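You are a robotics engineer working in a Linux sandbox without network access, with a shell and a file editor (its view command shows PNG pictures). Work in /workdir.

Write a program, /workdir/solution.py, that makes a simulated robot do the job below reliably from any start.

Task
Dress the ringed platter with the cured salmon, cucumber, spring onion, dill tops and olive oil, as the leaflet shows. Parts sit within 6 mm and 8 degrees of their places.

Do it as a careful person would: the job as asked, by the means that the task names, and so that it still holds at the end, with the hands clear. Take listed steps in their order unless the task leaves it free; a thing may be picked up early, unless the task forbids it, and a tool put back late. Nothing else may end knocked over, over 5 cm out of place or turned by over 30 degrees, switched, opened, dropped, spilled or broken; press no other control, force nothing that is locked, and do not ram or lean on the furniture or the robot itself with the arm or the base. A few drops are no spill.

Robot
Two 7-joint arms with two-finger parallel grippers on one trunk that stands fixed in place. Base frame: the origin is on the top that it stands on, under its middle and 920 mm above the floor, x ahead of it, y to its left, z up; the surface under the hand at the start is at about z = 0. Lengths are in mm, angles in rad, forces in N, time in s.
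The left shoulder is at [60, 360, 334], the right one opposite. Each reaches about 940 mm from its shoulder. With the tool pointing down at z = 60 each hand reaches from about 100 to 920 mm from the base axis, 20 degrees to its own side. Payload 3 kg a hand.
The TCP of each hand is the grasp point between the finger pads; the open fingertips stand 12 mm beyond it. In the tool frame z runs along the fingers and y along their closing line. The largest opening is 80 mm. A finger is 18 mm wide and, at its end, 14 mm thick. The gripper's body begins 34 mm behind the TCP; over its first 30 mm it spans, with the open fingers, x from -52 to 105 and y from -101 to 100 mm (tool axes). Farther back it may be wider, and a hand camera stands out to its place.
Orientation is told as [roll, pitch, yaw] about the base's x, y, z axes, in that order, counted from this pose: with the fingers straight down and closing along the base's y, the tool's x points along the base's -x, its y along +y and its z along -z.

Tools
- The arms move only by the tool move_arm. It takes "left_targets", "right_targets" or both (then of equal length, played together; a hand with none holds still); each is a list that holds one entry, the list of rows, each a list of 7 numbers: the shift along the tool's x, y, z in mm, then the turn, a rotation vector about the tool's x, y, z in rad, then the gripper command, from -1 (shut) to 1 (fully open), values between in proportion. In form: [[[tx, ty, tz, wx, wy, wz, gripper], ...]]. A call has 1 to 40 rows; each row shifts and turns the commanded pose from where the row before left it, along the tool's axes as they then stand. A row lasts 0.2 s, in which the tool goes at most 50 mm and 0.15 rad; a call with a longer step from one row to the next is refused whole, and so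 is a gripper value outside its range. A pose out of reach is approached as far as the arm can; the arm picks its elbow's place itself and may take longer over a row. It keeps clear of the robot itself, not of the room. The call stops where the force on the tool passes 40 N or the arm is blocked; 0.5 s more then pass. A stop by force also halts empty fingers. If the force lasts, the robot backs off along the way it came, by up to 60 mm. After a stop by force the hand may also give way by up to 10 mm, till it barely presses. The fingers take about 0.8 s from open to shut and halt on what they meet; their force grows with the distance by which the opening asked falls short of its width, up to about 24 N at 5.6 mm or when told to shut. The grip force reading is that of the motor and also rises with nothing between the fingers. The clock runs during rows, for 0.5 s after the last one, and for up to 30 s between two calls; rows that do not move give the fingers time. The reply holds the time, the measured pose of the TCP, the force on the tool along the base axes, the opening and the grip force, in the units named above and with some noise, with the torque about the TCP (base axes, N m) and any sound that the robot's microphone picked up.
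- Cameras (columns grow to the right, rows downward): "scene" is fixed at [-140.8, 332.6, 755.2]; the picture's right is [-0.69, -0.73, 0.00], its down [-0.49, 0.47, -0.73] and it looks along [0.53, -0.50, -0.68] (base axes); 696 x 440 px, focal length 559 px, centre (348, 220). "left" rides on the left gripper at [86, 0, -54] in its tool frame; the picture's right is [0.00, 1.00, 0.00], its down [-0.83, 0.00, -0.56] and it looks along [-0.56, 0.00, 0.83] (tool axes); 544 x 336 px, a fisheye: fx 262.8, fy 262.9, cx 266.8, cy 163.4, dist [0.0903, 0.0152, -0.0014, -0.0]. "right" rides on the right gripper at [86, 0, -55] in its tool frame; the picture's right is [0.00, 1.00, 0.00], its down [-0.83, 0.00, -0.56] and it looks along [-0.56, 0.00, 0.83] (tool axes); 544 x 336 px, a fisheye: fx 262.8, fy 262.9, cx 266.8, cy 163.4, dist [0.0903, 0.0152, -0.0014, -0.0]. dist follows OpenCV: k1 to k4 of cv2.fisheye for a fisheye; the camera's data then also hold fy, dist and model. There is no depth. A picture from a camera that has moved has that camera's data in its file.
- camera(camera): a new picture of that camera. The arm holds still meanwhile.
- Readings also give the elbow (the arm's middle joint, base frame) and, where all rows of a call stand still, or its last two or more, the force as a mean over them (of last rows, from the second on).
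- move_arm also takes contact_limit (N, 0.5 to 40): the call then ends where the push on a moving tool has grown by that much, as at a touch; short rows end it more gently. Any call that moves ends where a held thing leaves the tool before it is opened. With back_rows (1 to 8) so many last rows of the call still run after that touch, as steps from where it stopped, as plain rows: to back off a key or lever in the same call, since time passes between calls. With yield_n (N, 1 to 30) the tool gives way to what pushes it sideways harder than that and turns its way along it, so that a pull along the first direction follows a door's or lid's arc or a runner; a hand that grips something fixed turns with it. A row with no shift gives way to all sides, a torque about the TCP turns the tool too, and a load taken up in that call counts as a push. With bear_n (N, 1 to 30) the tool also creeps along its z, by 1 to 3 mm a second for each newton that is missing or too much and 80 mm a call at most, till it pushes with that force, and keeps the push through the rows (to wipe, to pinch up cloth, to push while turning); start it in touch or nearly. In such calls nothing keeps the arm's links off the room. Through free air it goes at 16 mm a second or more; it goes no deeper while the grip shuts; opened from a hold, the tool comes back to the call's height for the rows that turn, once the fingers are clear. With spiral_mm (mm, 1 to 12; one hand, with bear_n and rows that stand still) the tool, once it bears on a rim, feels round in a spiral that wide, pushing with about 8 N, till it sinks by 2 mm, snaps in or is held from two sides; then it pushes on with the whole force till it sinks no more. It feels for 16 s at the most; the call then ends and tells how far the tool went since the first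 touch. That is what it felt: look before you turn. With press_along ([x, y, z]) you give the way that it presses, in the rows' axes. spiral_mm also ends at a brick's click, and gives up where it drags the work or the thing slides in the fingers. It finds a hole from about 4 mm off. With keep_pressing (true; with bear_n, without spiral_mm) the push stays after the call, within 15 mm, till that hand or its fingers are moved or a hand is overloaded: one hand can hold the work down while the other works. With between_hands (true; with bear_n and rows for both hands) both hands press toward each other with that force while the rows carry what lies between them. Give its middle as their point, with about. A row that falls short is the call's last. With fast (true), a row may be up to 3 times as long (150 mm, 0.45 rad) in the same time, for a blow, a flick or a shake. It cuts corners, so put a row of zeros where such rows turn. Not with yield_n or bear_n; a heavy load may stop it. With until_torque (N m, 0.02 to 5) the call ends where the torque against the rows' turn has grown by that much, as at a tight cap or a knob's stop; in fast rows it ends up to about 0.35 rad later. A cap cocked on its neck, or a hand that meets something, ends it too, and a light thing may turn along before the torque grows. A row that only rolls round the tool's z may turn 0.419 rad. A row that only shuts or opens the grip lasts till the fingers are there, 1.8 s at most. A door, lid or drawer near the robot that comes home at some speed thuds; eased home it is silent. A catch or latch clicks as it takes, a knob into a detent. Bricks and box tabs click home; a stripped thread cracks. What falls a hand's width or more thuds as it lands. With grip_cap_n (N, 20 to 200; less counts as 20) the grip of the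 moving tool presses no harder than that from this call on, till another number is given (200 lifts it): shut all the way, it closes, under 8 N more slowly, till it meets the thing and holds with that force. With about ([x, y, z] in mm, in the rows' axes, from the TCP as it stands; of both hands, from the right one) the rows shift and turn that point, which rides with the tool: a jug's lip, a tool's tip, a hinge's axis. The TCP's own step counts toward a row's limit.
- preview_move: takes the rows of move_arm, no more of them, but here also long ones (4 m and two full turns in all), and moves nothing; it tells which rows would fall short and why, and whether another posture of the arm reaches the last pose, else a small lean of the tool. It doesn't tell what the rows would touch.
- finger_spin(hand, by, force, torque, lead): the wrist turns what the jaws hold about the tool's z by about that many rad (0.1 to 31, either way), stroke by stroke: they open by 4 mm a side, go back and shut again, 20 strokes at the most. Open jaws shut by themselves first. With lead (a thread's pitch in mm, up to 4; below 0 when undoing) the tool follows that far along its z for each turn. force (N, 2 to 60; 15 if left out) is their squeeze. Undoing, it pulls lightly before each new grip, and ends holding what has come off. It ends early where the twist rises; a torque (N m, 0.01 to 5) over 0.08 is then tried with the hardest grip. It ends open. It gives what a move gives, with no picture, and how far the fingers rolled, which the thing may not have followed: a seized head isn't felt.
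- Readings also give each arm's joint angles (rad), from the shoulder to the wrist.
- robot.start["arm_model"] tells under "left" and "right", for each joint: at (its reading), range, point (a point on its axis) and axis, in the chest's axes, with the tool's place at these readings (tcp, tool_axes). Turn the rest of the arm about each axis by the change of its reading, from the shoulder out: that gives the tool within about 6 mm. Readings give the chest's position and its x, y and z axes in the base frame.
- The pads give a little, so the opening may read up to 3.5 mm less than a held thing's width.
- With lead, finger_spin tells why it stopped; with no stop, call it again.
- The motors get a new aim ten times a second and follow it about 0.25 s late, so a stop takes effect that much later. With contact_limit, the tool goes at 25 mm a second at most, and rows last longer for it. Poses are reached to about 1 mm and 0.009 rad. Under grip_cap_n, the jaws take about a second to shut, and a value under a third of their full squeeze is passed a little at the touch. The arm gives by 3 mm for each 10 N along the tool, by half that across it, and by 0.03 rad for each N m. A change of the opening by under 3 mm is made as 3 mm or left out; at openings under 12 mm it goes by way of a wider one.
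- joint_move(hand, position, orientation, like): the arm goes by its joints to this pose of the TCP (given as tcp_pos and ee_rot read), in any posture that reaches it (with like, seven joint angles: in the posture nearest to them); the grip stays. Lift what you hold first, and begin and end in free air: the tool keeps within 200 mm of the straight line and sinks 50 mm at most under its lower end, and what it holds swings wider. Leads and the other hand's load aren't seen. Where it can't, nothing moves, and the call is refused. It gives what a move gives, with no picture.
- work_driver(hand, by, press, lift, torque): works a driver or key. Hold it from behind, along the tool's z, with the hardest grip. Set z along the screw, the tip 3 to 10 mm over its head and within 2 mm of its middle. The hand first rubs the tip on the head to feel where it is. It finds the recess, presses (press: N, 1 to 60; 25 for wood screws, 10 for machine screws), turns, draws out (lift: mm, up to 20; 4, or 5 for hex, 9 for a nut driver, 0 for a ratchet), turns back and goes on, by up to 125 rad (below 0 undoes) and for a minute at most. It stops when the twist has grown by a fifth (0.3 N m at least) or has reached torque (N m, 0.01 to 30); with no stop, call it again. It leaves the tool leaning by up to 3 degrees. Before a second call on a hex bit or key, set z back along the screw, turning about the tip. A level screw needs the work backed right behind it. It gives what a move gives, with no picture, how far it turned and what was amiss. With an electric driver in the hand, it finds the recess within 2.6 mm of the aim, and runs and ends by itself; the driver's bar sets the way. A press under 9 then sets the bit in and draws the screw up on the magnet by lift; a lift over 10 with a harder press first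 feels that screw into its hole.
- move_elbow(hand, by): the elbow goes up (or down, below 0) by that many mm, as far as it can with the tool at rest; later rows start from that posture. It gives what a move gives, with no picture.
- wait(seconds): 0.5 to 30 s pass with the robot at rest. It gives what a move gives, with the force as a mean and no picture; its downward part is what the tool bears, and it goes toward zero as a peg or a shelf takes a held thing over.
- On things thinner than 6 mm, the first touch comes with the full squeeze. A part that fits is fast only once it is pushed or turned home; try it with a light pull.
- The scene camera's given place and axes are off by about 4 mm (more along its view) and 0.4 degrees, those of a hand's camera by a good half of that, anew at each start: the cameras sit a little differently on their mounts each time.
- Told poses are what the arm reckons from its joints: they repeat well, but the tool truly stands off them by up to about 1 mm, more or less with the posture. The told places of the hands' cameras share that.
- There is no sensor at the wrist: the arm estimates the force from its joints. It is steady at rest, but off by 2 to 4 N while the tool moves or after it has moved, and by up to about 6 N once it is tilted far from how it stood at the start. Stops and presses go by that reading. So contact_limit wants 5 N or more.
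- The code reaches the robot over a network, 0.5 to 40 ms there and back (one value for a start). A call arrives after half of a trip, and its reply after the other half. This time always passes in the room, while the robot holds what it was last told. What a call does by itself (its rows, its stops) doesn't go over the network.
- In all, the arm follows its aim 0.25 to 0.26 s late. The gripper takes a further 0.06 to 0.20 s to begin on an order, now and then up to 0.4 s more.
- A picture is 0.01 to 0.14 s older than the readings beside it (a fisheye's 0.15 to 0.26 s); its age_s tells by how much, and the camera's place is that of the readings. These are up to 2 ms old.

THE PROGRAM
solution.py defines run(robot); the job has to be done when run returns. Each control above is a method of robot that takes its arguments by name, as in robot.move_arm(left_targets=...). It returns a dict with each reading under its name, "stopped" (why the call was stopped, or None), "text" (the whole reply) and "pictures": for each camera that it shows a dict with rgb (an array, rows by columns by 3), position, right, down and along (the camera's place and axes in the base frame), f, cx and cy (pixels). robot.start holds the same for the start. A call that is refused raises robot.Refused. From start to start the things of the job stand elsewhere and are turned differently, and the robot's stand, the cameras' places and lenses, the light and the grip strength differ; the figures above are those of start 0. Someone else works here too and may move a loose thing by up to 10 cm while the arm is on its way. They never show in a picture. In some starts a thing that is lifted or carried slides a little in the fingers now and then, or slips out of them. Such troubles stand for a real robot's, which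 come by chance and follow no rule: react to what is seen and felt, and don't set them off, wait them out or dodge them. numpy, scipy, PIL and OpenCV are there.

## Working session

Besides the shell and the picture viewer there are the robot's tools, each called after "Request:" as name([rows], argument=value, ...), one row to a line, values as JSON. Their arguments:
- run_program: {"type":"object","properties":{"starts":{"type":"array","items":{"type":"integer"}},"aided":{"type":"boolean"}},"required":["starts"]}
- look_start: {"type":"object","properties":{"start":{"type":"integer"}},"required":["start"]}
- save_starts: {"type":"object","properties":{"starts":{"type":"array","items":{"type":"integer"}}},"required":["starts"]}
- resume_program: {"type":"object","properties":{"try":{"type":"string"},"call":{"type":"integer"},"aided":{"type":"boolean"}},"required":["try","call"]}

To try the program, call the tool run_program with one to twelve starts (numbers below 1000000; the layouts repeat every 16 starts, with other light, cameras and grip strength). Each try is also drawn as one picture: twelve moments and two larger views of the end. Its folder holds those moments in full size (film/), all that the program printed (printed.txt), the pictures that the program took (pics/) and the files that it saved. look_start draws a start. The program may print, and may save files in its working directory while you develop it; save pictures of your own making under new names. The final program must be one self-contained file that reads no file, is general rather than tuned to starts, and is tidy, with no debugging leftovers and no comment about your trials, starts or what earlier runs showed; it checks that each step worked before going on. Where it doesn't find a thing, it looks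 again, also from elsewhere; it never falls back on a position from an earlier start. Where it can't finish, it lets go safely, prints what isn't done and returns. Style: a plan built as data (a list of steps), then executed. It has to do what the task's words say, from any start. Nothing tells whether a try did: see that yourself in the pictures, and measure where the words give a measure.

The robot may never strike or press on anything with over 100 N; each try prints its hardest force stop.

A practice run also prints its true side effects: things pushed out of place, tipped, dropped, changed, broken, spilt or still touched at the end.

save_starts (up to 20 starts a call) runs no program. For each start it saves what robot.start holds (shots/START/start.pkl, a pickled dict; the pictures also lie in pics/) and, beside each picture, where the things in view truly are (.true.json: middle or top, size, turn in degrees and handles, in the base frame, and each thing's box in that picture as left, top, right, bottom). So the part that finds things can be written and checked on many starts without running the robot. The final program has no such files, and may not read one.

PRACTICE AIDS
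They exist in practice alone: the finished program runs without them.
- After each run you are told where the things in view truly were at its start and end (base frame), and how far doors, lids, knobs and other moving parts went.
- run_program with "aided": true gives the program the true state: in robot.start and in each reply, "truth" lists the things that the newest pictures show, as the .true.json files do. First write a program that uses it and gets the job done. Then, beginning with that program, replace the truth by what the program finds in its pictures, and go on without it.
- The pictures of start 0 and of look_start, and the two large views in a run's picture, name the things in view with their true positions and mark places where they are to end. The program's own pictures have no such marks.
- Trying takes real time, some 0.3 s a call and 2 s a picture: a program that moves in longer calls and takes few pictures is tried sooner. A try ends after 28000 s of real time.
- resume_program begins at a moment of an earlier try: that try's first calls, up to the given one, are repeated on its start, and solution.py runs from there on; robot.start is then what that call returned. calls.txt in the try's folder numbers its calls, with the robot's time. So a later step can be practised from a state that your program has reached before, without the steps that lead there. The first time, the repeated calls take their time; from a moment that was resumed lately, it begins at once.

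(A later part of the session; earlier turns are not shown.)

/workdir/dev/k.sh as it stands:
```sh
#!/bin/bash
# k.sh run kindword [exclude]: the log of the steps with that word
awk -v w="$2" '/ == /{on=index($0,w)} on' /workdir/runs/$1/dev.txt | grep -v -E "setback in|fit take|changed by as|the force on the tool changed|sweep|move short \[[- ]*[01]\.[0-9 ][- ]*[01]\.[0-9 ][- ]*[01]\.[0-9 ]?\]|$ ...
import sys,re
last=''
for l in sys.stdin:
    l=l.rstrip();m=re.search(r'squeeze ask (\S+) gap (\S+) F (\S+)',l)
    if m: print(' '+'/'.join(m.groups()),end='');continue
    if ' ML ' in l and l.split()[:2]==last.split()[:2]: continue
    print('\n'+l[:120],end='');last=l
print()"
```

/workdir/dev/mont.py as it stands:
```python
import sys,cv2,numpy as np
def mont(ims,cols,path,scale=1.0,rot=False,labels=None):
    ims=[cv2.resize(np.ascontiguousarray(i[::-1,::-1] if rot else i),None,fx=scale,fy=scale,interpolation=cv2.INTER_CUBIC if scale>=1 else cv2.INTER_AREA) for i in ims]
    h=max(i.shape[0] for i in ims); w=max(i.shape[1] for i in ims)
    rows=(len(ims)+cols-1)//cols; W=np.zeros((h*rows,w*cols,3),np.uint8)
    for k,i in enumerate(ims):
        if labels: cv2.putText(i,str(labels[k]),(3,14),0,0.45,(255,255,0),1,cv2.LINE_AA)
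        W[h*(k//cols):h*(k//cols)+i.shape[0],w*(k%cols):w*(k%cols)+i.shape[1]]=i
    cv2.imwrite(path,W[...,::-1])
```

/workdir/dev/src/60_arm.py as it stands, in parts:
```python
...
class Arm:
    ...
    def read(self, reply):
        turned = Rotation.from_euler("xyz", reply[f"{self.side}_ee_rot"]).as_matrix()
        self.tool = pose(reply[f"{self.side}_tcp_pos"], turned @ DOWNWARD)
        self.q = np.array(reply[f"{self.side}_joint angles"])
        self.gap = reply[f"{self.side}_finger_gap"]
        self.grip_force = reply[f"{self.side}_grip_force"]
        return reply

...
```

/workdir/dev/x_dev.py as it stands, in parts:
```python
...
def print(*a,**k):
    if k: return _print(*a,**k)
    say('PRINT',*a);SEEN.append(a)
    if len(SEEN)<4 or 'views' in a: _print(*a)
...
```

View /workdir/runs/069_start260/film.png

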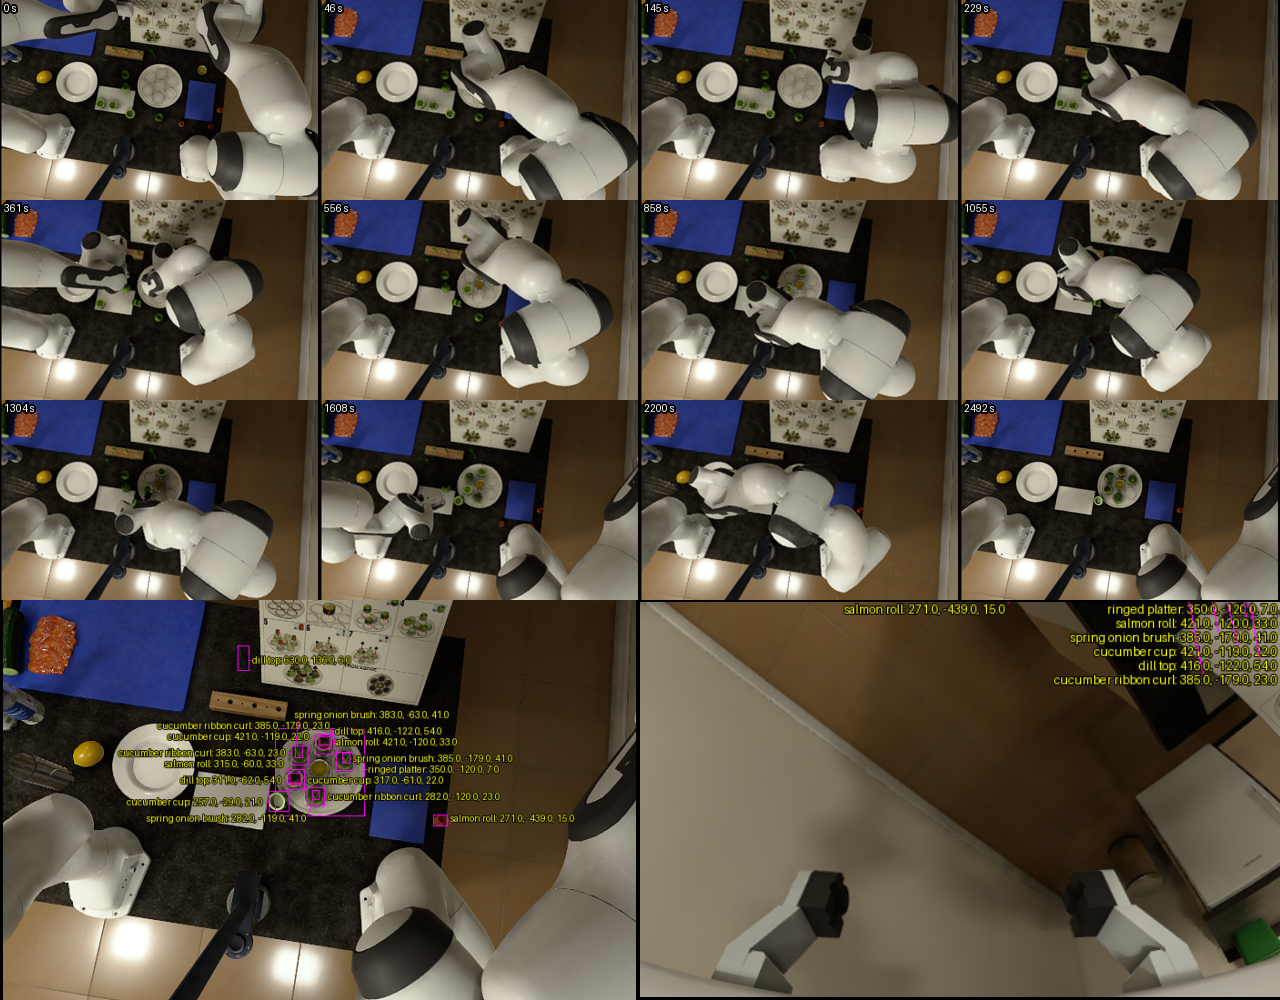

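```bash
cd /workdir/dev; cat src/54_detect.py src/80_lookout.py
```

```text
# ---------------------------------------------------------------- finding parts

VOXEL = 4.0
FAIR_AGREEMENT = 0.45
DILL_PLAY = 2.4  # how far a dill top's stem can stand off the middle of a roll's hole
TO_BUSHY_SIDE = turn(UP, 30 * DEG)  # from the belly of an upright dill top
# The pads find only a few holds on a dill top's head. Each is known by the opening, by how far the
# stem lies off its middle and by the degrees of its slew; narrow ones tell where the belly is.
DILL_HOLDS = {(30.0, 0.9, 1): None, (30.0, -1.0, -2): None, (28.3, 1.8, 2): None,
              (25.0, -0.5, 20): -55, (26.8, -3.3, 2): 65, (24.5, 0.0, -14): 150,
              (28.0, -1.5, -3): 155}


def carve(views, points, colour, scene):
    """How surely each point lies in something of the colour that is none of the known parts."""
    flat = points.reshape(-1, 3)
    hits, misses, open_ = np.zeros(len(flat)), np.zeros(len(flat)), np.arange(len(flat))
    for view in views:
        spots = view.project(flat[open_])
        shown = view.shows(flat[open_], spots)
        weight = sample(view.unexplained(scene), spots[shown])
        value = sample(cv2.dilate(view.mask(colour), np.ones((2, 2))), spots[shown] + 0.5)
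        hits[open_[shown]] += weight * value
        misses[open_[shown]] += weight * (1 - value)
        open_ = open_[misses[open_] < 3.5 + 2 * hits[open_]]
    return (hits / (hits + misses + 0.01) * ramp(hits, 1.0, 1.5)).reshape(points.shape[:-1])


def best_views(views, point, count=5):
    """Views that show the surroundings of the point from near by and from different sides."""
    around = point + circle(22, 0, 8)
    worth = np.array([view.shows(around).mean() ** 2 / view.pixel_size(point) for view in views])
    lines = np.array([view.eye - point for view in views])
    chosen = []
    while len(chosen) < count and worth.max() > 0.01:
        chosen.append(views[worth.argmax()])
        worth *= ramp(angle_between(lines, lines[worth.argmax()]), 0, 30 * DEG)
    return chosen


def face_colours(part, views, height, radii):
    """Colours on rings across the part at that height, from the view that faces them best."""
    outward = part.axis * np.sign(height - part.kind.height / 2)
    points = carried(part.frame, circle(np.array(radii)[:, None, None], height, 36))
    facing = [np.cos(angle_between(view.eye - part.middle, outward)) * view.shows(points).mean()
              for view in views]
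    view = views[np.argmax(facing)]
    return sample(view.rgb, view.project(points)) * 100 / view.lens.white


def paleness(part, views):
    """How pale the green on top of the part is: a cup's cut face is, a curl's skin is not."""
    r, g, b = np.moveaxis(face_colours(part, views, 25, (15, 17, 19, 21)), -1, 0)
    return np.median((b / (g + 5) * (b < 0.9 * g)).max(0))


def turned_round(part):
    return Part(part.kind, part.at(part.kind.outline[-1][0]), -part.axis)


def flat_end_down(part, views):
    """A lying salmon roll, with its foot at the end that is smooth."""
    roughness = [np.log(face_colours(part, views, height, (7, 9, 11))[..., 0] + 6).std()
                 for height, _ in part.kind.outline]
    return part if roughness[0] < roughness[1] else turned_round(part)


def drooping(part, views, scene, but):
    """A dill top in the rack, leaning to the side to which its head spreads."""
    sides = unit(np.cross(UP, [view.eye - part.middle for view in views]))
    steps, offsets = np.arange(-22, 23), []
    for view, side in zip(views, sides):
        points = part.at(np.arange(45, 95)[:, None, None]) + steps[:, None] * side
        green = sample(view.mask("green") * view.unexplained(scene, but), view.project(points))
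        offsets.append((green @ steps).sum() / (green.sum() + 1))
    axis = unit(UP + 3 * DEG * unit(np.linalg.lstsq(sides, offsets, rcond=0.1)[0]))
    return Part(part.kind, part.at(28) - 28 * axis, axis)


def settled(part, views, scene, but=()):
    """A part that seems to stand level or in the rack, taken as standing exactly so."""
    if part.kind.slender:
        if part.tilt < 25 * DEG:
            foot = np.r_[part.middle[:2], RACK_FLOOR]
            if scene.rack_distance(foot[None])[0] < 0:
                part = fit(Part(part.kind, foot, UP), views, scene, SOCKETED, but)[0]
                return drooping(part, views, scene, but) if part.kind is DILL else part
        return part
    ground = scene.support(part.foot[None])[0]
    uneven = np.ptp(scene.support(np.array([part.foot, part.at(part.kind.height)])))
    lying = np.r_[part.middle[:2], ground + part.kind.outline[0][1]]
    if abs(part.axis[2]) < 0.2 and norm(part.middle - lying) < 4 and not uneven:
        axis = unit(part.axis * [1, 1, 0])
        return Part(part.kind, lying - axis * part.kind.height / 2, axis)
    level = np.ptp(scene.support(part.foot + circle(0.3 * part.kind.radius, 0, 8))) == 0
    if part.tilt > (10 if level else 6) * DEG or abs(part.foot[2] - ground) > 3.5:
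        return part
    if scene.support(part.foot + circle(part.kind.radius - 2, 0, 16)).max() > ground:
        return part
    return fit(Part(part.kind, np.r_[part.middle[:2], ground], UP), views, scene, LEVEL, but)[0]


def round_part_at(middle, kind, views, scene):
    """The best account of a round part at about that place, and how well it agrees."""
    def attempt(kind, axis):
        return fit(Part(kind, middle - axis * kind.height / 2, axis), views, scene, ROUGH)

    part, agreement = attempt(kind, UP)
    if kind is CURL:
        cup, as_cup = attempt(CUP, UP)
        if paleness(part, views) + as_cup - agreement > 0.22:
            part, agreement = cup, as_cup
    if kind is SALMON or part.kind is CURL and agreement < 0.55:
        lying = max((attempt(kind, axis) for axis in circle(1.0, 0, 8)[:4]), key=lambda f: f[1])
        if lying[1] > agreement + 0.04:
            part, agreement = lying
    if part.tilt > 130 * DEG:
        part = turned_round(part)
    return part, agreement


def find_round_parts(views, scene, points, kind):
    """Enter in the scene the parts of the kind's colour and size that it lacks."""
    filled = carve(views, points, kind.colour, scene) * scene.may_hold_part(points)
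    sides = np.array([1.25 * kind.radius, 1.25 * kind.radius, 4 if kind is OIL else 16]) / VOXEL
    if kind is OIL:
        sides[:2] = 4
    solid = ndimage.uniform_filter(filled, sides.round()) > 0.68
    score = ndimage.gaussian_filter(filled, kind.radius / VOXEL / 2, mode="constant") * solid
    raised = points[..., 2] - scene.support(points[:, :, :1]) - kind.height / 2
    score *= np.where(np.abs(raised) < 6, 2, 1)
    while score.max() > 0:
        index = np.unravel_index(score.argmax(), score.shape)
        middle = points[index] - UP * (raised[index] if abs(raised[index]) < 6 else 0)
        score *= norm((points - middle) * [1, 1, 0.4]) > 1.3 * kind.radius
        part, agreement = round_part_at(middle, kind, best_views(views, middle), scene)
        if agreement > FAIR_AGREEMENT and scene.has_room_for(part):
            scene.parts.append(part)


def longest_streak(filled, points):
    """The two ends of the best filled straight line of voxels, or None."""
    seeds = np.argwhere(filled > 0.6)
    if not len(seeds):
        return None
    seeds = seeds[::1 + len(seeds) // 1500]
    ways = upward_directions(300)
    soft = 0.7 * filled + 0.3 * ndimage.gaussian_filter(filled, 1.0)

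    def along(seed, way, steps):
        index = seed[..., None, :] + way[..., None, :] * steps[:, None]
        return ndimage.map_coordinates(soft, np.moveaxis(index, -1, 0), order=1)

    score = along(seeds[:, None], ways, np.linspace(-6.5, 6.5, 10)).mean(-1)
    k, j = np.unravel_index(score.argmax(), score.shape)
    if score[k, j] < 0.33:
        return None
    steps = np.arange(0, 14, 0.5)
    ends = [sign * steps[np.cumsum(along(seeds[k], sign * ways[j], steps) - 0.3).argmax()]
            for sign in (-1, 1)]
    return [points[tuple(seeds[k])] + VOXEL * end * ways[j] for end in ends]


def find_parts_in_rack(views, scene, points):
    """Enter in the scene the parts in the holes of the rack that it lacks."""
    for foot in carried(scene.rack, np.array([(x, 0, RACK_FLOOR) for x in RACK_HOLES])):
        stalk = foot + circle(1.5, 0, 4) + UP * np.arange(26, 56, 3)[:, None, None]
        if (norm(points[..., 0, :] - foot).min() < 10 and scene.has_room_for(Part(ONION, foot, UP))
                and carve(views, stalk, "green", scene).mean() > 0.5):
            near = best_views(views, foot + 40 * UP)
            guesses = [fit(Part(kind, foot, UP), near, scene, SOCKETED)[0]
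                       for kind in (ONION, DILL)]
            cover = overlaps(guesses, near, scene)
            if cover.max() > 0.25:
                scene.parts.append(guesses[cover.argmax()])


def find_slender_parts(views, scene, points):
    """Enter in the scene the onion brushes and dill tops that it lacks."""
    filled = carve(views, points, "green", scene) * scene.may_hold_part(points)
    while (ends := longest_streak(filled, points)) is not None:
        middle, axis = np.mean(ends, 0), unit(ends[1] - ends[0] + 1e-3 * UP)
        near = best_views(views, middle)
        guesses = [Part(kind, head - way * (kind.height + 1), way) for kind in (ONION, DILL)
                   for head, way in zip(ends, (-axis, axis))]
        guesses = [fit(guess, near, scene, ROUGH)[0] for guess in guesses]
        guesses = [replace(guess, foot=guess.at(shift)) for guess in guesses
                   for shift in range(-32, 25, 4)]
        cover = overlaps(guesses, near, scene)
        part, agreement = fit(guesses[cover.argmax()], near, scene, CLOSE)
        streak = Part(ONION, middle - axis * ONION.height / 2, axis)
        filled *= streak.distance(points) > 1
        if agreement > FAIR_AGREEMENT and scene.has_room_for(part):
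            scene.parts.append(part)
            left = filled > 0.1
            filled[left] = carve(views, points[left], "green", scene)


def find_fallen_dill(views, scene, points):
    """Enter in the scene a dill top that lies among the parts on the platter.

    There only its bluer green tells it apart: first its head, then the stem that leaves it.
    """
    def filled(places):
        return consensus(views, places, lambda view: cv2.dilate(view.mask("dill"), None), 0.3) ** 2

    free = (scene.support(points) == PLATTER_FLOOR) & (np.abs(points[..., 2] - 32) < 23)
    free[free] = sum(view.shows(points[free]) for view in views) > 2
    for part in scene.parts:
        if part.kind is not OIL:
            free[free] = part.distance(points[free]) > 6 * part.kind.slender
    bulk = np.zeros(free.shape)
    bulk[free] = filled(points[free])
    bulk = ndimage.gaussian_filter(bulk, 1.8)
    if bulk.max() < 0.2:
        return
    head = points.reshape(-1, 3)[bulk.argmax()]
    heads = points[norm(points - head) < 6]
    axes = np.vstack([sign * upward_directions(600) for sign in (-1, 1)])
    stem = filled(heads[:, None, None] - axes[:, None] * np.arange(28, 57, 4)[:, None]).mean(-1)
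    k, j = np.unravel_index(stem.argmax(), stem.shape)
    guess = Part(replace(DILL, colour="dill"), heads[k] - 58 * axes[j], axes[j])
    part, agreement = fit(guess, best_views(views, head), scene, CLOSE, scene.parts)
    if min(stem[k, j], agreement) > 0.35 and scene.has_room_for(part):
        scene.parts.append(replace(part, kind=DILL))


def find_parts(views, scene, low, high):
    """Enter in the scene all parts between two corners of the counter that it lacks."""
    points = np.stack(np.mgrid[low[0]:high[0]:VOXEL, low[1]:high[1]:VOXEL, 2:96:VOXEL], -1)
    known = len(scene.parts)
    for kind in (CURL, SALMON, OIL):
        find_round_parts(views, scene, points, kind)
    if scene.rack is not None:
        find_parts_in_rack(views, scene, points)
    find_slender_parts(views, scene, points)
    for part in scene.parts[known:]:
        measure(part, views, scene)
    for part in scene.parts[known:][::-1]:
        if not scene.has_room_for(part):
            scene.parts.remove(part)
    find_fallen_dill(views, scene, points)


def is_gone(part, views, scene):
    """Whether a view has a free sight of where the part was, and does not show it there."""
    if part.kind.slender:
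        core = np.array([part.at(h) for h in np.linspace(4, 0.85 * part.kind.height, 16)])
    else:
        height = part.kind.outline[0][0] + 3 if part.kind is OIL else 0.75 * part.kind.height
        core = carried(part.frame, circle(0.55 * part.kind.radius, height, 16))
    shares = []
    for view in views:
        free = view.shows(core) & ~scene.hides(core, view.eye, [part])
        if free.sum() > 5:
            mask = cv2.dilate(view.mask(part.kind.colour), np.ones((5, 5)))
            shares.append(sample(mask, view.project(core[free])).mean())
    return bool(shares) and np.mean(shares) < 0.6


def belly_in_hand(load, gap):
    """The way to a held dill top's belly, which has not always lain underneath."""
    felt = np.array([gap, load.at(58)[1], load.axis[1] / DEG])
    bearing = DILL_HOLDS[min(DILL_HOLDS, key=lambda hold: norm((felt - hold) / (1, 0.5, 6)))]
    if bearing is None:
        return load.belly
    return turn(load.axis, bearing * DEG) @ unit(np.cross(np.eye(3)[1], load.axis))


def bushy_side(dill):
    return TO_BUSHY_SIDE @ dill.belly


def measure(part, views, scene):
    """Bring a part of the scene up to date, and tell whether the views bear it out."""
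    views = best_views(views, part.middle)
    found, agreement = fit(part, views, scene, CLOSE, [part])
    if agreement < FAIR_AGREEMENT:
        return False
    found = settled(found, views, scene, [part])
    part.foot, part.axis = found.foot, found.axis
    return True


def measure_seated(part, views, scene):
    """The same for a part that was set into another; a slender one can only tip in its hole."""
    found, agreement = fit(part, views, scene, LEVEL, [part])
    needed = 0.3 if part.kind is OIL else FAIR_AGREEMENT  # its rim hardly shows against white
    if agreement < needed or is_gone(part, views, scene):
        return False
    if part.kind.slender:
        part.axis = unit(found.at(part.kind.outline[-1][0] - 4) - part.foot)
    else:
        part.foot = found.foot
    return True


def centre_on_top(roll, views):
    """Set a seated roll's place right by its bright top; the shade round it looks red as well."""
    shifts = 0.25 * np.mgrid[-16:17, -16:17, :1].reshape(3, -1).T
    top = circle(np.arange(6.5, 12)[:, None, None], 21, 36).reshape(-1, 3)
    flesh = consensus(views, roll.foot + shifts[:, None] + top,
                      lambda view: view.mask("red") * view.rgb[..., 0])
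    roll.foot = roll.foot + shifts[np.argmax(flesh @ norm(top[:, :2]))]


def measure_planted(dill, roll, views):
    """The same for a dill top in a roll, by its head, since its stem hardly shows.

    It either stands along the hole's wall on its bushy side, or has fallen across the hole.
    """
    offsets = np.mgrid[-22:23, -22:23, 44:66].reshape(3, -1).T
    leaves = np.prod([sample(view.mask("leaf"), view.project(roll.foot + offsets))
                      for view in views], 0)
    head = leaves @ offsets * [1, 1, 0] / (leaves.sum() + 1)
    if leaves.sum() < 300 or norm(head) > 13:
        return False
    wall = DILL_PLAY * unit(head)
    foot = wall if norm(head - 4.2 * bushy_side(dill)) < 4.3 else -wall
    dill.foot, dill.axis = roll.foot + foot, unit(wall - foot + SALMON.height * UP)
    return True
# ---------------------------------------------------------------- keeping track of the counter

SURVEY_HEIGHT, SWEEP_HEIGHT = 440.0, 290.0
# Where to look for the platter: ahead of the robot first, then farther to the sides.
SURVEY_SPOTS = [[(480, -400), (340, -280), (480, -130), (340, 20)],
                [(480, 150), (340, 280), (340, -560)]]
# Where to look for the parts, counted from the platter.
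SWEEP_SPOTS = [(130, -280), (-70, -330), (-40, -200), (130, -100), (-80, -10), (130, 80),
               (-100, 170), (170, 260), (-60, 330), (200, 370)]


class Lookout:
    """Maps the counter with the hand cameras and keeps the map up to date."""

    def __init__(self, arms, scene):
        self.arms, self.scene = arms, scene
        self.sweeps = 0
        self.platter_lost = False

    def survey(self):
        arm, scene, views = self.arms[0], self.scene, []
        arm.take_the_floor()
        for spots in SURVEY_SPOTS:
            views += self.views_down([(x, y, SURVEY_HEIGHT) for x, y in spots], 90 * DEG)
            if self.find_platter(views):
                break
        else:
            raise Setback("the ringed platter is not to be seen")
        self.sweep(views)
        scene.unknown = 0.0

    def views_down(self, eyes, bearing):
        """Pictures straight down from as many of the places as a hand can reach."""
        views = []
        for eye in eyes:
            for arm in self.arms:
                with suppress(Setback):
                    arm.take_the_floor()
                    views.append(arm.look_down(np.array(eye, float), bearing))
                    break
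        return views

    def find_platter(self, views):
        """Enter the platter and the leaflet in the scene, and tell whether they were found."""
        scene = self.scene
        for middle, _ in sorted(find_discs(views), key=lambda disc: abs(disc[1] - PLATTER_RADIUS)):
            for arm in self.arms:
                arm.lens.white = platter_white(views, middle)
            leaflet = find_leaflet(views, middle)
            if leaflet is not None:
                scene.platter, scene.leaflet, scene.unknown = pose(middle), leaflet, DILL.height
                if self.calibrate(views):
                    return True
        return False

    def calibrate(self, survey):
        """Calibrate both cameras on the disc taken for the platter; tell whether it has rings."""
        scene, views = self.scene, list(survey)
        for arm in self.arms[::-1]:
            arm.take_the_floor()
            own = []
            for distance, slant in ((270, 15), (200, 35), (200, 35), (220, 30)):
                target = scene.platter[:3, 3] + PLATTER_RIM * UP
                with suppress(Setback):
                    own.append(arm.look_at(target, distance, slant * DEG, own[1:]))
            views += own
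        lenses = [arm.lens for arm in self.arms if any(view.lens is arm.lens for view in views)]
        middle, scene.platter_radius = fit_rim(views, scene.platter[:3, 3], lenses)
        for lens in lenses:
            lens.white = platter_white([view for view in views if view.lens is lens], middle)
        for view in views:
            view.masks.clear()
        clearness, bearing = ring_pattern(views[len(survey):], middle)
        scene.platter = pose(middle, turn(UP, bearing))
        return clearness > 0.04

    def sweep(self, earlier=()):
        """Look over the whole counter, from other places each time, and map it anew."""
        scene = self.scene
        middle = scene.platter[:3, 3] + 30 * min(self.sweeps, 1) * heading(2.4 * self.sweeps)
        self.sweeps += 1
        views = self.views_down([middle + (x, y, SWEEP_HEIGHT) for x, y in SWEEP_SPOTS], 0)
        views += earlier
        scene.rack = find_rack(views, scene)
        map_surfaces(views, scene)
        self.review(views, (90, middle[1] - 370), (760, middle[1] + 440))

    def review(self, views, low, high):
        """Between two corners, forget the loose parts that are gone and enter the new ones."""
        scene = self.scene
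        for part in scene.loose_parts():
            inside = (part.middle[:2] > low).all() and (part.middle[:2] < high).all()
            if inside and is_gone(part, best_views(views, part.middle), scene):
                scene.parts.remove(part)
        find_parts(views, scene, low, high)

    def views_of(self, point, distance, slant, sides):
        """A picture of the point for each entry of `sides`, which lists the sides to prefer."""
        views = []
        right, left = self.arms
        far = norm(point - right.chain.shoulder) > norm(point - left.chain.shoulder) + 130
        for toward in sides:
            for arm in (left, right) if right.load or far and not left.load else (right, left):
                with suppress(Setback):
                    arm.take_the_floor()
                    views.append(arm.look_at(point, distance, slant, views, toward))
                    break
        if len(views) < 2:
            raise Setback("no camera gets a look at a place")
        return views

    def platter_views(self, arms):
        """A picture from each of the hands where it is, set right by the platter's rim."""
        views = [arm.look() for arm in arms]
        found = [register(view, self.scene) for view in views]
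        self.platter_lost = len(views) > 1 and not any(found)
        if self.platter_lost:
            raise Setback("the platter is not where it was")
        return views

    def views_round(self, point, distance=200, slant=45 * DEG, sides=((),) * 3):
        """Pictures of a point on the platter from three sides, set right by its rim."""
        views = self.views_of(point, distance, slant, sides)
        for view in views:
            register(view, self.scene)
        return views

    def views_of_planted(self, roll):
        """Pictures of what stands in the roll, from sides that show little green behind it."""
        outward = unit((roll.foot - self.scene.platter[:3, 3]) * [1, 1, 0])
        sides = turn(UP, np.array([0, 140, -140]) * DEG) @ outward
        return self.views_round(roll.at(34), 145, 62 * DEG, sides[:, None])

    def measure_from_above(self, roll):
        views = self.views_round(roll.at(SALMON.height), 175, 12 * DEG)
        measure_seated(roll, views, self.scene)
        centre_on_top(roll, views)

    def find_platter_again(self):
        scene, old = self.scene, self.scene.platter
        views = self.views_of(old[:3, 3], 330, 20 * DEG, [()] * 3)
        for middle, _ in find_discs(views):
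            if norm(middle - old[:3, 3]) < 150:
                scene.platter = pose(middle, turn(UP, ring_pattern(views, middle)[1]))
                self.platter_lost = False
        for part in set(scene.parts) - set(scene.loose_parts()):
            part.foot = part.moved(scene.platter @ inverse(old)).foot

    def look_over_platter(self):
        """Take back the steps whose parts are no longer on the platter."""
        views = self.views_round(self.scene.platter[:3, 3] + 30 * UP, 260)
        for part in self.scene.parts:
            if part.step and is_gone(part, views, self.scene):
                part.step = None

    def search_round(self, point):
        views = self.views_of(point * [1, 1, 0], 240, 28 * DEG, [()] * 4)
        self.review(views, point[:2] - 150, point[:2] + 150)

    def inspect(self, part):
        """Look closely at where the part was; return the part that is there now, or None."""
        scene, middle = self.scene, part.middle
        views = self.views_of(middle, 175, 32 * DEG, [()] * 3)
        scene.parts.remove(part)
        self.review(views, middle[:2] - 125, middle[:2] + 125)
        found = min(scene.loose_parts(), key=lambda p: norm(p.middle - middle), default=None)
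        if found is None or norm(found.middle - middle) > 20:
            if is_gone(part, views, scene) or not measure(part, views, scene):
                return None
            scene.parts.append(found := part)
        found.inspected, found.failures = True, part.failures
        if found.kind is SALMON and found.tilt > 60 * DEG:
            views = self.views_of(middle, 150, 55 * DEG, [[found.axis], [-found.axis]])
            turned = flat_end_down(found, views)
            found.foot, found.axis = turned.foot, turned.axis
        return found

    def inspect_lookalikes(self, kind):
        for part in self.scene.loose_parts():
            alike = (part.kind.colour, part.kind.slender) == (kind.colour, kind.slender)
            if alike and not part.inspected and part in self.scene.parts:
                self.inspect(part)
            if self.scene.loose_parts(kind):
                return

    def find(self, kind, near):
        """A loose part of the kind, freshly measured."""
        searches = [self.sweep, lambda: self.inspect_lookalikes(kind),
                    lambda: self.search_round(self.scene.platter[:3, 3])]
        for _ in range(10):
            loose = self.scene.loose_parts(kind)
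            if loose:
                part = self.inspect(min(loose, key=lambda p: (p.failures, norm(p.middle - near))))
                if part and part.kind is kind:
                    part.belly = unit(part.axis * part.axis[2] - UP)
                    return part
            elif searches:
                searches.pop(0)()
        for part in self.scene.loose_parts():
            part.inspected = False
        raise Setback(f"no {kind.name} is to be seen")
```

```bash
cd /workdir/dev; cat t102.py; cat rl.py; python3 t102.py 069_start260 "(257,-29,21)" 60 54 55 56 57 97 98 99 100 101 102 103
```

```text
import sys
from rl import *
ims=[];labs=[]
r=Run(sys.argv[1]);c=np.array(eval(sys.argv[2]),float);size=float(sys.argv[3])
for w in sys.argv[4:]:
    k=int(w);e=r.L[k];v=r.view(k)
    im,to=crop(v,c,size,330)
    ims.append(im);labs.append(w+e['side'][0])
    print(k,e['side'],e['time'],e['tag'],[(t['centre'],t['tilt'],t['yaw']) for t in e['truth'] if 'dill' in t['name']])
mont(ims,4,'../v/a.png',labels=labs)
"load the log of a dev run"
import pickle,glob,numpy as np,cv2,lib
from lib import *
from data import crop,overlay,compare
from mont import mont
np.set_printoptions(precision=1,suppress=True,linewidth=200)
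KINDS={k.name:k for k in (OIL,CUP,CURL,SALMON,ONION,DILL)}
def cooked(r): return r and Part(KINDS[r[0]],r[1],r[2],step=None if r[3] is None else PLAN[r[3]])
def pp(p): return f'{p.kind.name[-4:]} {p.middle} t{p.tilt/DEG:.0f}' if p else 'None'
class Run:
    def __init__(s,name):
        s.dir=sorted(glob.glob(f'/workdir/runs/*{name}' if '_' in str(name) else f'/workdir/runs/*_start{name}'))[-1]
        s.L,s.sc,s.cal=pickle.load(open(s.dir+'/log.pkl','rb'));s.lens={}
        for f in sorted(glob.glob(s.dir+'/log_*.pkl')): s.L+=pickle.load(open(f,'rb'))
    def view(s,k):
        e=s.L[k];p=dict(e['picture'],rgb=cv2.imdecode(e['picture']['rgb'],1))
        if e['side'] not in s.lens:
            l=s.lens[e['side']]=Lens(p);l.correction,l.white=s.cal[e['side']]
        return View(p,s.lens[e['side']],e['tool'],e['gap'],e['bodies'])
    def scene(s,k=None):
        d=dict(s.sc);d['parts']=[cooked(r) for r in (d['parts'] if k is None else s.L[k]['parts'])]
        return Scene(**{k:v for k,v in d.items() if k in Scene.__dataclass_fields__})
    def where(s,tag): return [k for k,e in enumerate(s.L) if tag in e['tag']]
    def truth(s,k,p):
        T=[t for t in s.L[k]['truth'] if t['name'][-4:]==p.kind.name[-4:] and norm(p.middle-t['centre'])<30]
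        return min(T,key=lambda t:norm(p.middle-t['centre'])) if T else None
    def cook(s,k):
        "a Cook on a kinematic stand-in, in the state of view k"
        import sim
        n=int(s.dir.split('start')[-1]);rb=sim.Fake(n);rb.note=print;e=s.L[k]
        Arm.has_grip=lambda s:True;c=Cook(rb,PLAN);cols=c.scene.columns;vars(c.scene).update(vars(s.scene(k)));c.scene.columns=cols
        for a in c.arms:
            d=e['arms'][a.side];rb.d[a.side+'_finger_gap']=d['gap'];a.read(rb.put(a.side,d['q']));a.load=cooked(d['load']);a.opening=d['opening'];a.asked_gap=min(d['gap'],80)
        return c
54 right 284.5 ['notice_losses', 'search_round', 'views_of'] []
55 right 288.0 ['notice_losses', 'search_round', 'views_of'] []
56 right 292.6 ['notice_losses', 'search_round', 'views_of'] []
57 right 295.1 ['notice_losses', 'search_round', 'views_of'] []
97 right 514.7 ['inspect_lookalikes', 'inspect', 'views_of'] []
98 right 518.8 ['inspect_lookalikes', 'inspect', 'views_of'] []
99 right 525.3 ['inspect_lookalikes', 'inspect', 'views_of'] []
100 right 528.1 ['<lambda>', 'search_round', 'views_of'] []
101 right 531.5 ['<lambda>', 'search_round', 'views_of'] []
102 right 537.2 ['<lambda>', 'search_round', 'views_of'] []
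103 right 540.2 ['<lambda>', 'search_round', 'views_of'] []
```

View /workdir/v/a.png

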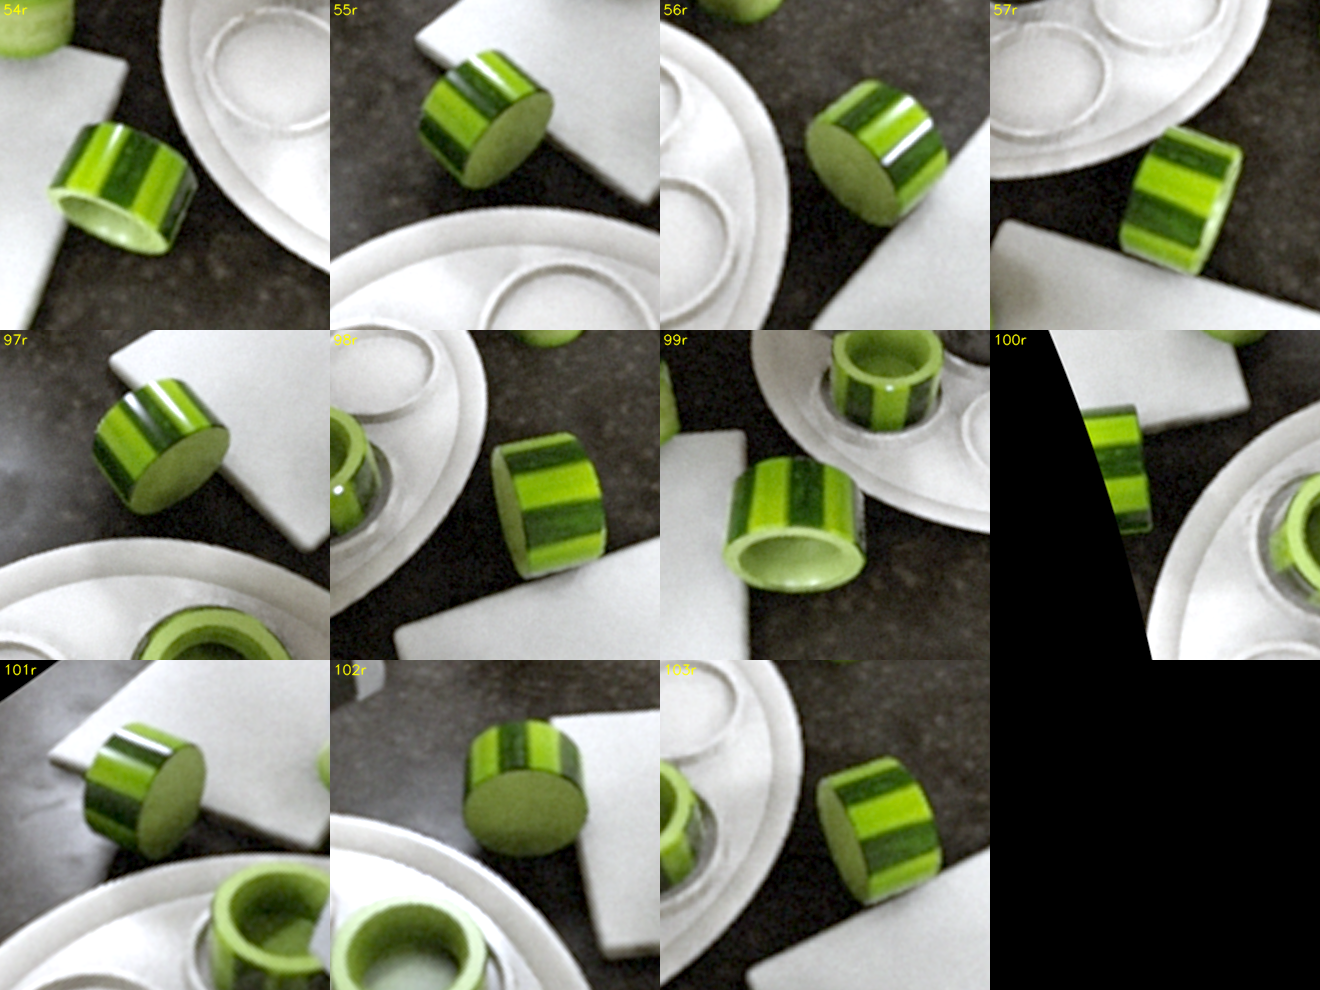

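```bash
cd /workdir/dev; cat > t118.py <<'E'
import glob,re,collections
rows=[]
for f in sorted(glob.glob('../runs/0[4-6]*_start*/dev.txt')):
    L=open(f).read().split('\n');kind=None;cur=None
    for l in L:
        if ' == ' in l:
            kind=next((k for k in('cup','curl','roll','dish','brush','top') if k in l),None);cur=None
        m=re.search(r'squeeze ask (\S+) gap (\S+) F (\S+)',l)
        if m:
            if cur is None or cur['t']<int(l.split()[0])-8:
                cur=dict(run=f.split('/')[2],kind=kind,slip=None);rows.append(cur)
            cur.update(t=int(l.split()[0]),ask=float(m[1]),gap=float(m[2]),F=float(m[3]))
        if cur and cur['slip'] is None and ('GONE' in l and 'has_grip' in l): cur['slip']=int(l.split()[0])-cur['t']
import numpy as np
for k in('dish','cup','curl','roll','brush'):
    R=[r for r in rows if r['kind']==k]
    print(k,len(R),sum(r['slip'] is not None for r in R))
    for lo,hi in((0,2),(2,3),(3,4),(4,5),(5,6),(6,8),(8,10),(10,14),(14,40)):
        S=[r for r in R if lo<=r['F']<hi]
        if S: print('   F',lo,hi,len(S),sum(r['slip'] is not None for r in S))
    for r in R:
        if r['slip'] is not None and k in('cup','curl','dish'): print('      ',r)
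E
python3 t118.py; sed -n '/def squeeze/,/def has_grip/p' src/60_arm.py; sed -n '/def has_grip/,$p' src/60_arm.py | head -60
```

```text
dish 164 4
   F 0 2 3 0
   F 5 6 2 0
   F 6 8 2 0
   F 14 40 157 4
       {'run': '041_start129', 'kind': 'dish', 'slip': 7, 't': 143, 'ask': 45.0, 'gap': 48.5, 'F': 20.6}
       {'run': '057_start157', 'kind': 'dish', 'slip': 8, 't': 146, 'ask': 45.0, 'gap': 48.5, 'F': 22.3}
       {'run': '057_start167', 'kind': 'dish', 'slip': 6, 't': 142, 'ask': 45.0, 'gap': 47.5, 'F': 19.4}
       {'run': '062_start207', 'kind': 'dish', 'slip': 8, 't': 142, 'ask': 45.0, 'gap': 48.2, 'F': 15.6}
cup 496 9
   F 0 2 3 0
   F 2 3 2 0
   F 3 4 22 2
   F 4 5 43 3
   F 5 6 79 1
   F 6 8 149 2
   F 8 10 121 0
   F 10 14 73 1
   F 14 40 4 0
       {'run': '058_start174', 'kind': 'cup', 'slip': 6, 't': 279, 'ask': 43.0, 'gap': 45.0, 'F': 4.5}
       {'run': '060_start190', 'kind': 'cup', 'slip': 7, 't': 265, 'ask': 43.0, 'gap': 44.8, 'F': 4.1}
       {'run': '060_start195', 'kind': 'cup', 'slip': 7, 't': 347, 'ask': 43.0, 'gap': 44.8, 'F': 5.0}
       {'run': '060_start198', 'kind': 'cup', 'slip': 8, 't': 429, 'ask': 43.0, 'gap': 44.6, 'F': 3.5}
       {'run': '064_start224', 'kind': 'cup', 'slip': 5, 't': 209, 'ask': 43.0, 'gap': 45.0, 'F': 6.9}
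       {'run': '067_start244', 'kind': 'cup', 'slip': 5, 't': 321, 'ask': 43.0, 'gap': 44.4, 'F': 3.8}
       {'run': '068_start251', 'kind': 'cup', 'slip': 7, 't': 240, 'ask': 43.0, 'gap': 44.8, 'F': 10.7}
       {'run': '069_start260', 'kind': 'cup', 'slip': 6, 't': 202, 'ask': 43.0, 'gap': 44.2, 'F': 4.7}
       {'run': '069_start260', 'kind': 'cup', 'slip': 6, 't': 260, 'ask': 43.0, 'gap': 44.5, 'F': 6.2}
curl 477 8
   F 0 2 2 0
   F 2 3 1 0
   F 3 4 11 0
   F 4 5 14 1
   F 5 6 26 1
   F 6 8 81 4
   F 8 10 100 0
   F 10 14 187 1
   F 14 40 55 1
       {'run': '041_start102', 'kind': 'curl', 'slip': 6, 't': 451, 'ask': 40.7, 'gap': 42.2, 'F': 6.3}
       {'run': '041_start113', 'kind': 'curl', 'slip': 6, 't': 430, 'ask': 40.7, 'gap': 41.7, 'F': 6.9}
       {'run': '057_start154', 'kind': 'curl', 'slip': 5, 't': 649, 'ask': 40.7, 'gap': 42.0, 'F': 4.6}
       {'run': '067_start254', 'kind': 'curl', 'slip': 6, 't': 610, 'ask': 40.7, 'gap': 42.2, 'F': 5.8}
       {'run': '069_start256', 'kind': 'curl', 'slip': 7, 't': 473, 'ask': 40.7, 'gap': 42.8, 'F': 7.7}
       {'run': '069_start260', 'kind': 'curl', 'slip': 16, 't': 1594, 'ask': 40.7, 'gap': 43.5, 'F': 14.6}
       {'run': '069_start262', 'kind': 'curl', 'slip': 6, 't': 457, 'ask': 40.7, 'gap': 42.9, 'F': 6.5}
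       {'run': '069_start265', 'kind': 'curl', 'slip': 8, 't': 517, 'ask': 40.7, 'gap': 43.3, 'F': 12.8}
roll 565 18
   F 0 2 200 3
   F 2 3 243 8
   F 3 4 82 1
   F 4 5 21 0
   F 5 6 12 2
   F 6 8 1 0
   F 8 10 1 0
   F 14 40 5 4
brush 467 0
   F 2 3 34 0
   F 3 4 62 0
   F 4 5 78 0
   F 5 6 56 0
   F 6 8 55 0
   F 8 10 31 0
   F 10 14 72 0
   F 14 40 79 0
    def squeeze(self, holds):
        """Close on a part, each time a little further, till the fingers hold it.

        A soft part keeps giving way, so each touch lowers the force that is asked for.
        """
        width, bite, least, step, most = holds.pinch
        gap = width - bite
        for _ in range(40):
            self.set_gap(gap)
            force = self.grip_force
            if least < force < most:
                self.asked_gap = min(gap, self.gap + 0.8)
                return
            self.set_gap(min(holds.opening, gap + 11))
            if force >= most:
                self.rest()
                gap += 0.8
            elif force > FELT_GRIP:
                gap, least = gap - step, 0.85 * least
            else:
                gap -= 1.4 * step
            if gap < width / 2:
                break
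        self.set_gap(holds.opening)
        raise Setback("the fingers found nothing to hold")

    def has_grip(self):
    def has_grip(self):
        """Whether the load is felt in the fingers, or at least seen there."""
        if self.grip_force < 1:
            self.rest()
        return (self.grip_force > 0.6
                or not is_gone(self.load.moved(self.tool), [self.look()], self.scene))

    def check_grip(self):
        if not self.has_grip():
            raise Setback("it has slipped out of the fingers")

    def check_unshifted(self):
        """Look whether the load has slewed toward a finger, which the hand's camera sees well."""
        known = self.load.moved(self.tool)
        seen, agreement = fit(known, [self.look()], self.scene, HELD)
        if abs((seen.foot - known.foot) @ self.tool[:3, 1]) > 1.7 or 0 < agreement < 0.3:
            raise Setback("it has shifted in the fingers")

    # -- looking

    def look(self):
        self.rest()
        picture = self.robot.camera(camera=self.side)["pictures"][self.side]
        own = self.chain.owner <= 5
        bodies = np.vstack([np.c_[self.chain.balls(self.q), self.chain.radii][own],
                            self.other_balls(self.other.q, margin=0)])
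        return View(picture, self.lens, self.tool, self.gap, bodies)

    def look_down(self, eye, bearing):
        """A picture straight down from `eye`, its long side about along the bearing."""
        options = [(side + off, lean) for side in (-90, 90) for off in (-30, 0, 30)
                   for lean in (38, 25)]
        rotations = np.array([attitude(bearing + yaw * DEG, lean * DEG) for yaw, lean in options])
        costs = np.array([abs(abs(yaw) - 90) / 20 - lean / 10 for yaw, lean in options])
        self.travel_to_any(pose(eye - rotations @ self.mount[:3, 3], rotations), costs)
        return self.look()

    def look_at(self, target, distance, slant, unlike=(), toward=()):
        self.go_to_see(target, distance, slant, unlike, toward)
        return self.look()

    def go_to_see(self, target, distance, slant, unlike, toward):
        """Aim the camera at the target from about that far, and about `slant` off the vertical.

        It looks from another side than the views in `unlike`, and by preference from
        one of the sides in `toward`.
        """
        options = [(heading(side * DEG), step) for side in range(0, 360, 20) for step in range(7)]
        sides, steps = (np.array(column) for column in zip(*options))
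        slants = np.interp(steps, (0, 4), (slant, max(slant, 58 * DEG)))[:, None]
        lines = np.sin(slants) * sides + np.cos(slants) * UP
        eyes = target + lines * (distance * (1 + 0.12 * steps))[:, None]
        costs = 1.2 * steps
        if len(toward):
            costs += 4 * np.min([angle_between(sides, side) for side in toward], 0) ** 2
        for view in unlike:
            costs += 9 * np.maximum(1.3 * slant - angle_between(lines, view.eye - target), 0)
        sight = np.linspace(target + 60 * lines, eyes, 16, axis=1)
        costs += 20 * (self.scene.column_distance(sight).min(-1) < 25)
        hand = self.other.chain.hand
```

```bash
cd /workdir/dev; ./k.sh 069_start267 "ring 1" | head -120
```

```text
v32 == the cucumber cup on ring 1
v35 inspect cup [362.6 -40.3 13. ] t0
v35 plan right Seat cost 0.0 lean -0 axis 0 h 21 off 0 w 46.0
v36 fit grip moved [-0.3 0.5 0. ] 0 deg a0.90 cup [362.3 -39.8 13. ] t0 43.0/44.4/7.2
v38 ML [-1.1 0. 0.6] 0 deg a0.76 cup [418.5 -217.9 77.9] t0
v40 ML [-1.1 -0. 0.3] 0 deg a0.81 cup [418.2 -219.3 32.8] t0
v42 MS [-1. 0.3 -0. ] 0 deg a0.66 cup [418.2 -219.4 22.7] t0
v96 == the salmon roll on ring 1
v99 inspect roll [463. -452.9 15. ] t0
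v99 plan right Seat cost 2.6 lean -0 axis 0 h 31 off 0 w 28.0
v100 fit grip moved [0.3 -0. 0. ] 0 deg a0.88 roll [463.3 -452.9 15. ] t0 27.7/27.8/0.8 27.3/25.8/2.7
v102 ML [0.2 0.3 0.4] 0 deg a0.73 roll [418.9 -219.3 88.8] t0
v104 ML [-0.9 1.1 0.9] 0 deg a0.70 roll [417.6 -218.3 59.5] t0
v106 MS [-0.7 0.2 -0. ] 0 deg a0.72 roll [422.5 -219.6 34.2] t0
v168 == the dill top on ring 1
v171 MS [-0.9 0.5 -0. ] 0 deg a0.65 roll [421.6 -219.1 34.2] t0
v174 inspect top [439.7 -60.4 10.1] t76
v174 plan right StopoverFalse cost 6.4 lean -0 axis -72 h 58 off 0 w 34.8
v175 fit grip moved [0.3 -0.2 -0. ] 0 deg a0.97 top [440. -60.6 10.1] t76 32.7/32.9/0.1 32.1/31.7/0.1 31.6/31.7/0.1 31.0/30.8/0.0 30.4/30.8/0.1 29.9/29.9/0.0 29.3/28.8/0.0 28.8/28.8/0.1 28.2/27.8/0.0 27.6/27.8/0.1 27.1/26.9/0.7 26.5/25.8/7.0
v175 release right side -150 gap 25.8 stem y 0.6 belly -143 spin []
v178 inspect top [241.3 19.4 17.3] t77
v178 plan left Seat cost 3.2 lean 23 axis -54 h 61 off 4 w 32.8
v179 fit grip moved [-0.5 -1.6 -0. ] 0 deg a0.97 top [240.8 17.8 17.3] t77 31.8/32.0/0.1 31.2/31.3/0.6 30.7/29.9/6.2
v181 ML [0.6 0.2 -1.8] 3 deg a0.74 top [500.6 -219.4 184.2] t3
v185 release left side 18 gap 29.7 stem y 0.8 belly -177 spin []
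v188 MS [-1. -2.8 -0. ] 0 deg a0.67 roll [421.1 -222.4 34.2] t0
v188 after m9.1 dir 125 spin []
v188 plan left NoneType cost 0.1 lean -4 axis 6 h 58 off 0 w 32.8 31.8/31.7/0.0 31.2/31.7/0.0 30.7/31.1/1.6 30.3/30.6/3.0
v191 MS [-0.8 -2.4 -0. ] 0 deg a0.64 roll [420.3 -224.8 34.2] t0
v191 after m0.0 dir 129 spin []
```

```bash
cd /workdir/dev; cat s5.py; python3 s5.py 069 | cut -c1-260 | head -80
```

```text
"compact event string of the dill steps"
import re,glob,sys
for f in sorted(glob.glob(f'/workdir/runs/{sys.argv[1]}*/dev.txt')):
    on=False;out=[];last=None;sq=''
    for l in open(f):
        l=re.sub(r' +',' ',l).replace('[ ','[').replace(' ]',']');v=l.split()[1] if len(l.split())>1 else ''
        if ' == ' in l:
            on='dill' in l
            if on and l[-2]!=last: out.append('\n  #'+l[-2]);last=l[-2]
            if not on and last: out.append('\n  #'+l.split('== the')[1].strip())
        if not on: continue
        if m:=re.search(r'squeeze ask (\S+) gap (\S+) F (\S+)',l): sq=f'{float(m[2]):.0f}/{float(m[3]):.0f}';continue
        if sq: out.append(sq);sq=''
        if m:=re.search(r'plan (\w)\w+ (\w{4})\w* cost \S+ lean (\S+) axis (\S+) h (\S+)',l): out.append(f"{v}:{'S' if m[2]=='Seat' else 'o'}{m[3]},{m[4]}")
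        if 'setback in nudge' in l: out.append('<'+l.split('nudge')[1][:26]+'>')
        if 'FORCED' in l: out.append('F')
        if m:=re.search(r'PRINT.*?: (.*)',l): out.append('<'+next((k for k in ('slipped','shifted','not sit','nothing','stopped','no hand','left the','not where','met some','cannot set','to be seen') if k in m[1]),m[1][:30])+'>')
        if m:=re.search(r'after (.*)',l): out.append('=>'+re.sub(r'\[.*?\] z\d+','',m[1].split(' s T')[0]).replace('d T','T').replace('  ',' '))
    print(f.split('/')[-2],' '.join(out).replace(' <not sit>','!'))
069_start256 
  #1 v212:o-0,-76 27/5 v216:S36,-42 30/6 =>m0.0 dir 150 spin [] 
  #3 v232:o-0,-78 30/6 v236:S36,-42 30/2 =>m0.0 dir 140 spin [] 
  #5 v252:S36,-42 30/3 =>m0.0 dir 159 spin []
069_start257 
  #1 v164:S24,-54 30/3 =>m0.0 dir 180 spin [] 
  #3 v180:S37,-42 30/2 =>m0.0 dir 139 spin [] 
  #5 v196:S29,-48 30/4 =>m0.0 dir -160 spin []
069_start258 
  #1 v170:o-0,-74 26/6 v174:S36,-42 29/3 =>m0.0 dir 179 spin [] 
  #3 v190:o-0,-75 33/1 31/6 v194:S41,-36 30/6 =>m0.0 dir 140 spin [] 
  #5 v210:S48,-30 31/2 30/3 =>m0.0 dir 150 spin []
069_start259 
  #1 v164:S24,-54 30/5 =>m0.0 dir 119 spin [] 
  #3 v180:S36,-42 30/3 =>m0.0 dir 138 spin [] 
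  #5 v196:S30,-48 30/5 =>m0.0 dir 159 spin []
069_start260 
  #1 v419:o-8,-84 28/6 v423:S30,-48 30/5 =>m0.0 dir 139 spin [] 
  #3 v439:o0,75 26/3 v443:S35,-42 30/6 =>m0.0 dir 139 spin [] <the cucumber cup on ring 5> <the salmon roll on ring 5> <the dill top on ring 5>
069_start261 
  #1 v173:S24,-54 30/2 =>m0.0 dir 179 spin [] 
  #3 v189:S35,-42 31/2! v200:S36,-42 30/2 =>m0.0 dir 139 spin [] 
  #5 v216:S36,-42 30/4 =>m0.0 dir -151 spin []
069_start262 
  #1 v183:o24,96 26/3 v187:S25,-54 31/3 <slipped> <slipped> =>m-1.0 dir -170 spin [] v204:o24,-132 24/2 <stopped> =>m-1.0 dir -50 spin [] v220:o11,90 3/2 v224:S26,-54 25/2 <slipped> =>m-1.0 dir -170 spin [] <no hand> v246:S25,-54 30/3 =>m0.0 dir 170 spin [] 
  #3 v262:S30,-48 30/4 =>m0.0 dir 139 spin [] 
  #5 v278:o38,-114 4/3 v282:S27,-54 28/3 =>m9.1 dir -111 spin [] v292:o-19,-18 27/5 =>m9.1 dir -117 spin [] v295:o20,18 27/2 =>m9.1 dir -139 spin [] v298:o17,12 26/5 =>m9.1 dir -168 spin [] <the dill top on ring 5>
069_start263 
  #1 v170:o-8,66 27/2 26/5 v174:S36,-42 30/2 31/2 =>m0.0 dir 179 spin [] 
  #3 v190:S3,6 30/2 =>m0.0 dir 140 spin [] 
  #5 v206:S24,-54 30/4 <cannot set> v215:S29,-48 30/4 =>m0.0 dir 160 spin []
069_start264 
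  #1 v168:o0,75 32/2 v172:S36,-42 30/5 =>m0.0 dir 149 spin [] 
  #3 v188:o-0,-76 32/3 v192:S48,-30 30/5 =>m0.0 dir 150 spin [] 
  #5 v208:S30,-48 31/2 =>m0.0 dir 170 spin []
069_start265 
  #1 v215:S30,-48 30/3 <shifted> =>m0.0 dir 147 spin [] 
  #3 v236:o8,-102 24/5 v240:S36,-42 26/3 =>m9.1 dir 93 spin [] v250:o-8,-6 30/4 =>m0.0 dir -173 spin [] 
  #5 v259:S31,-48 30/3 =>m9.1 dir 89 spin [] v269:o18,12 30/6 =>m0.0 dir 159 spin []
069_start266 
  #1 v167:o0,78 31/2 v171:S42,-36 30/4 =>m9.1 dir 62 spin [] v181:o11,6 30/5 =>m0.0 dir 180 spin [] 
  #3 v190:S35,-42 31/2 =>m0.0 dir 140 spin [] 
  #5 v206:o-16,-92 32/2 v210:S29,-48 30/4 =>m0.0 dir -161 spin []
069_start267 
  #1 v174:o-0,-72 26/7 v178:S23,-54 30/6 =>m9.1 dir 125 spin [] v188:o-4,6 31/3 =>m0.0 dir 129 spin [] 
  #3 v197:o0,77 31/6 v201:S42,-36 30/3 =>m0.0 dir 140 spin [] 
  #5 v217:S53,-24 30/4 =>m0.0 dir 175 spin []
```

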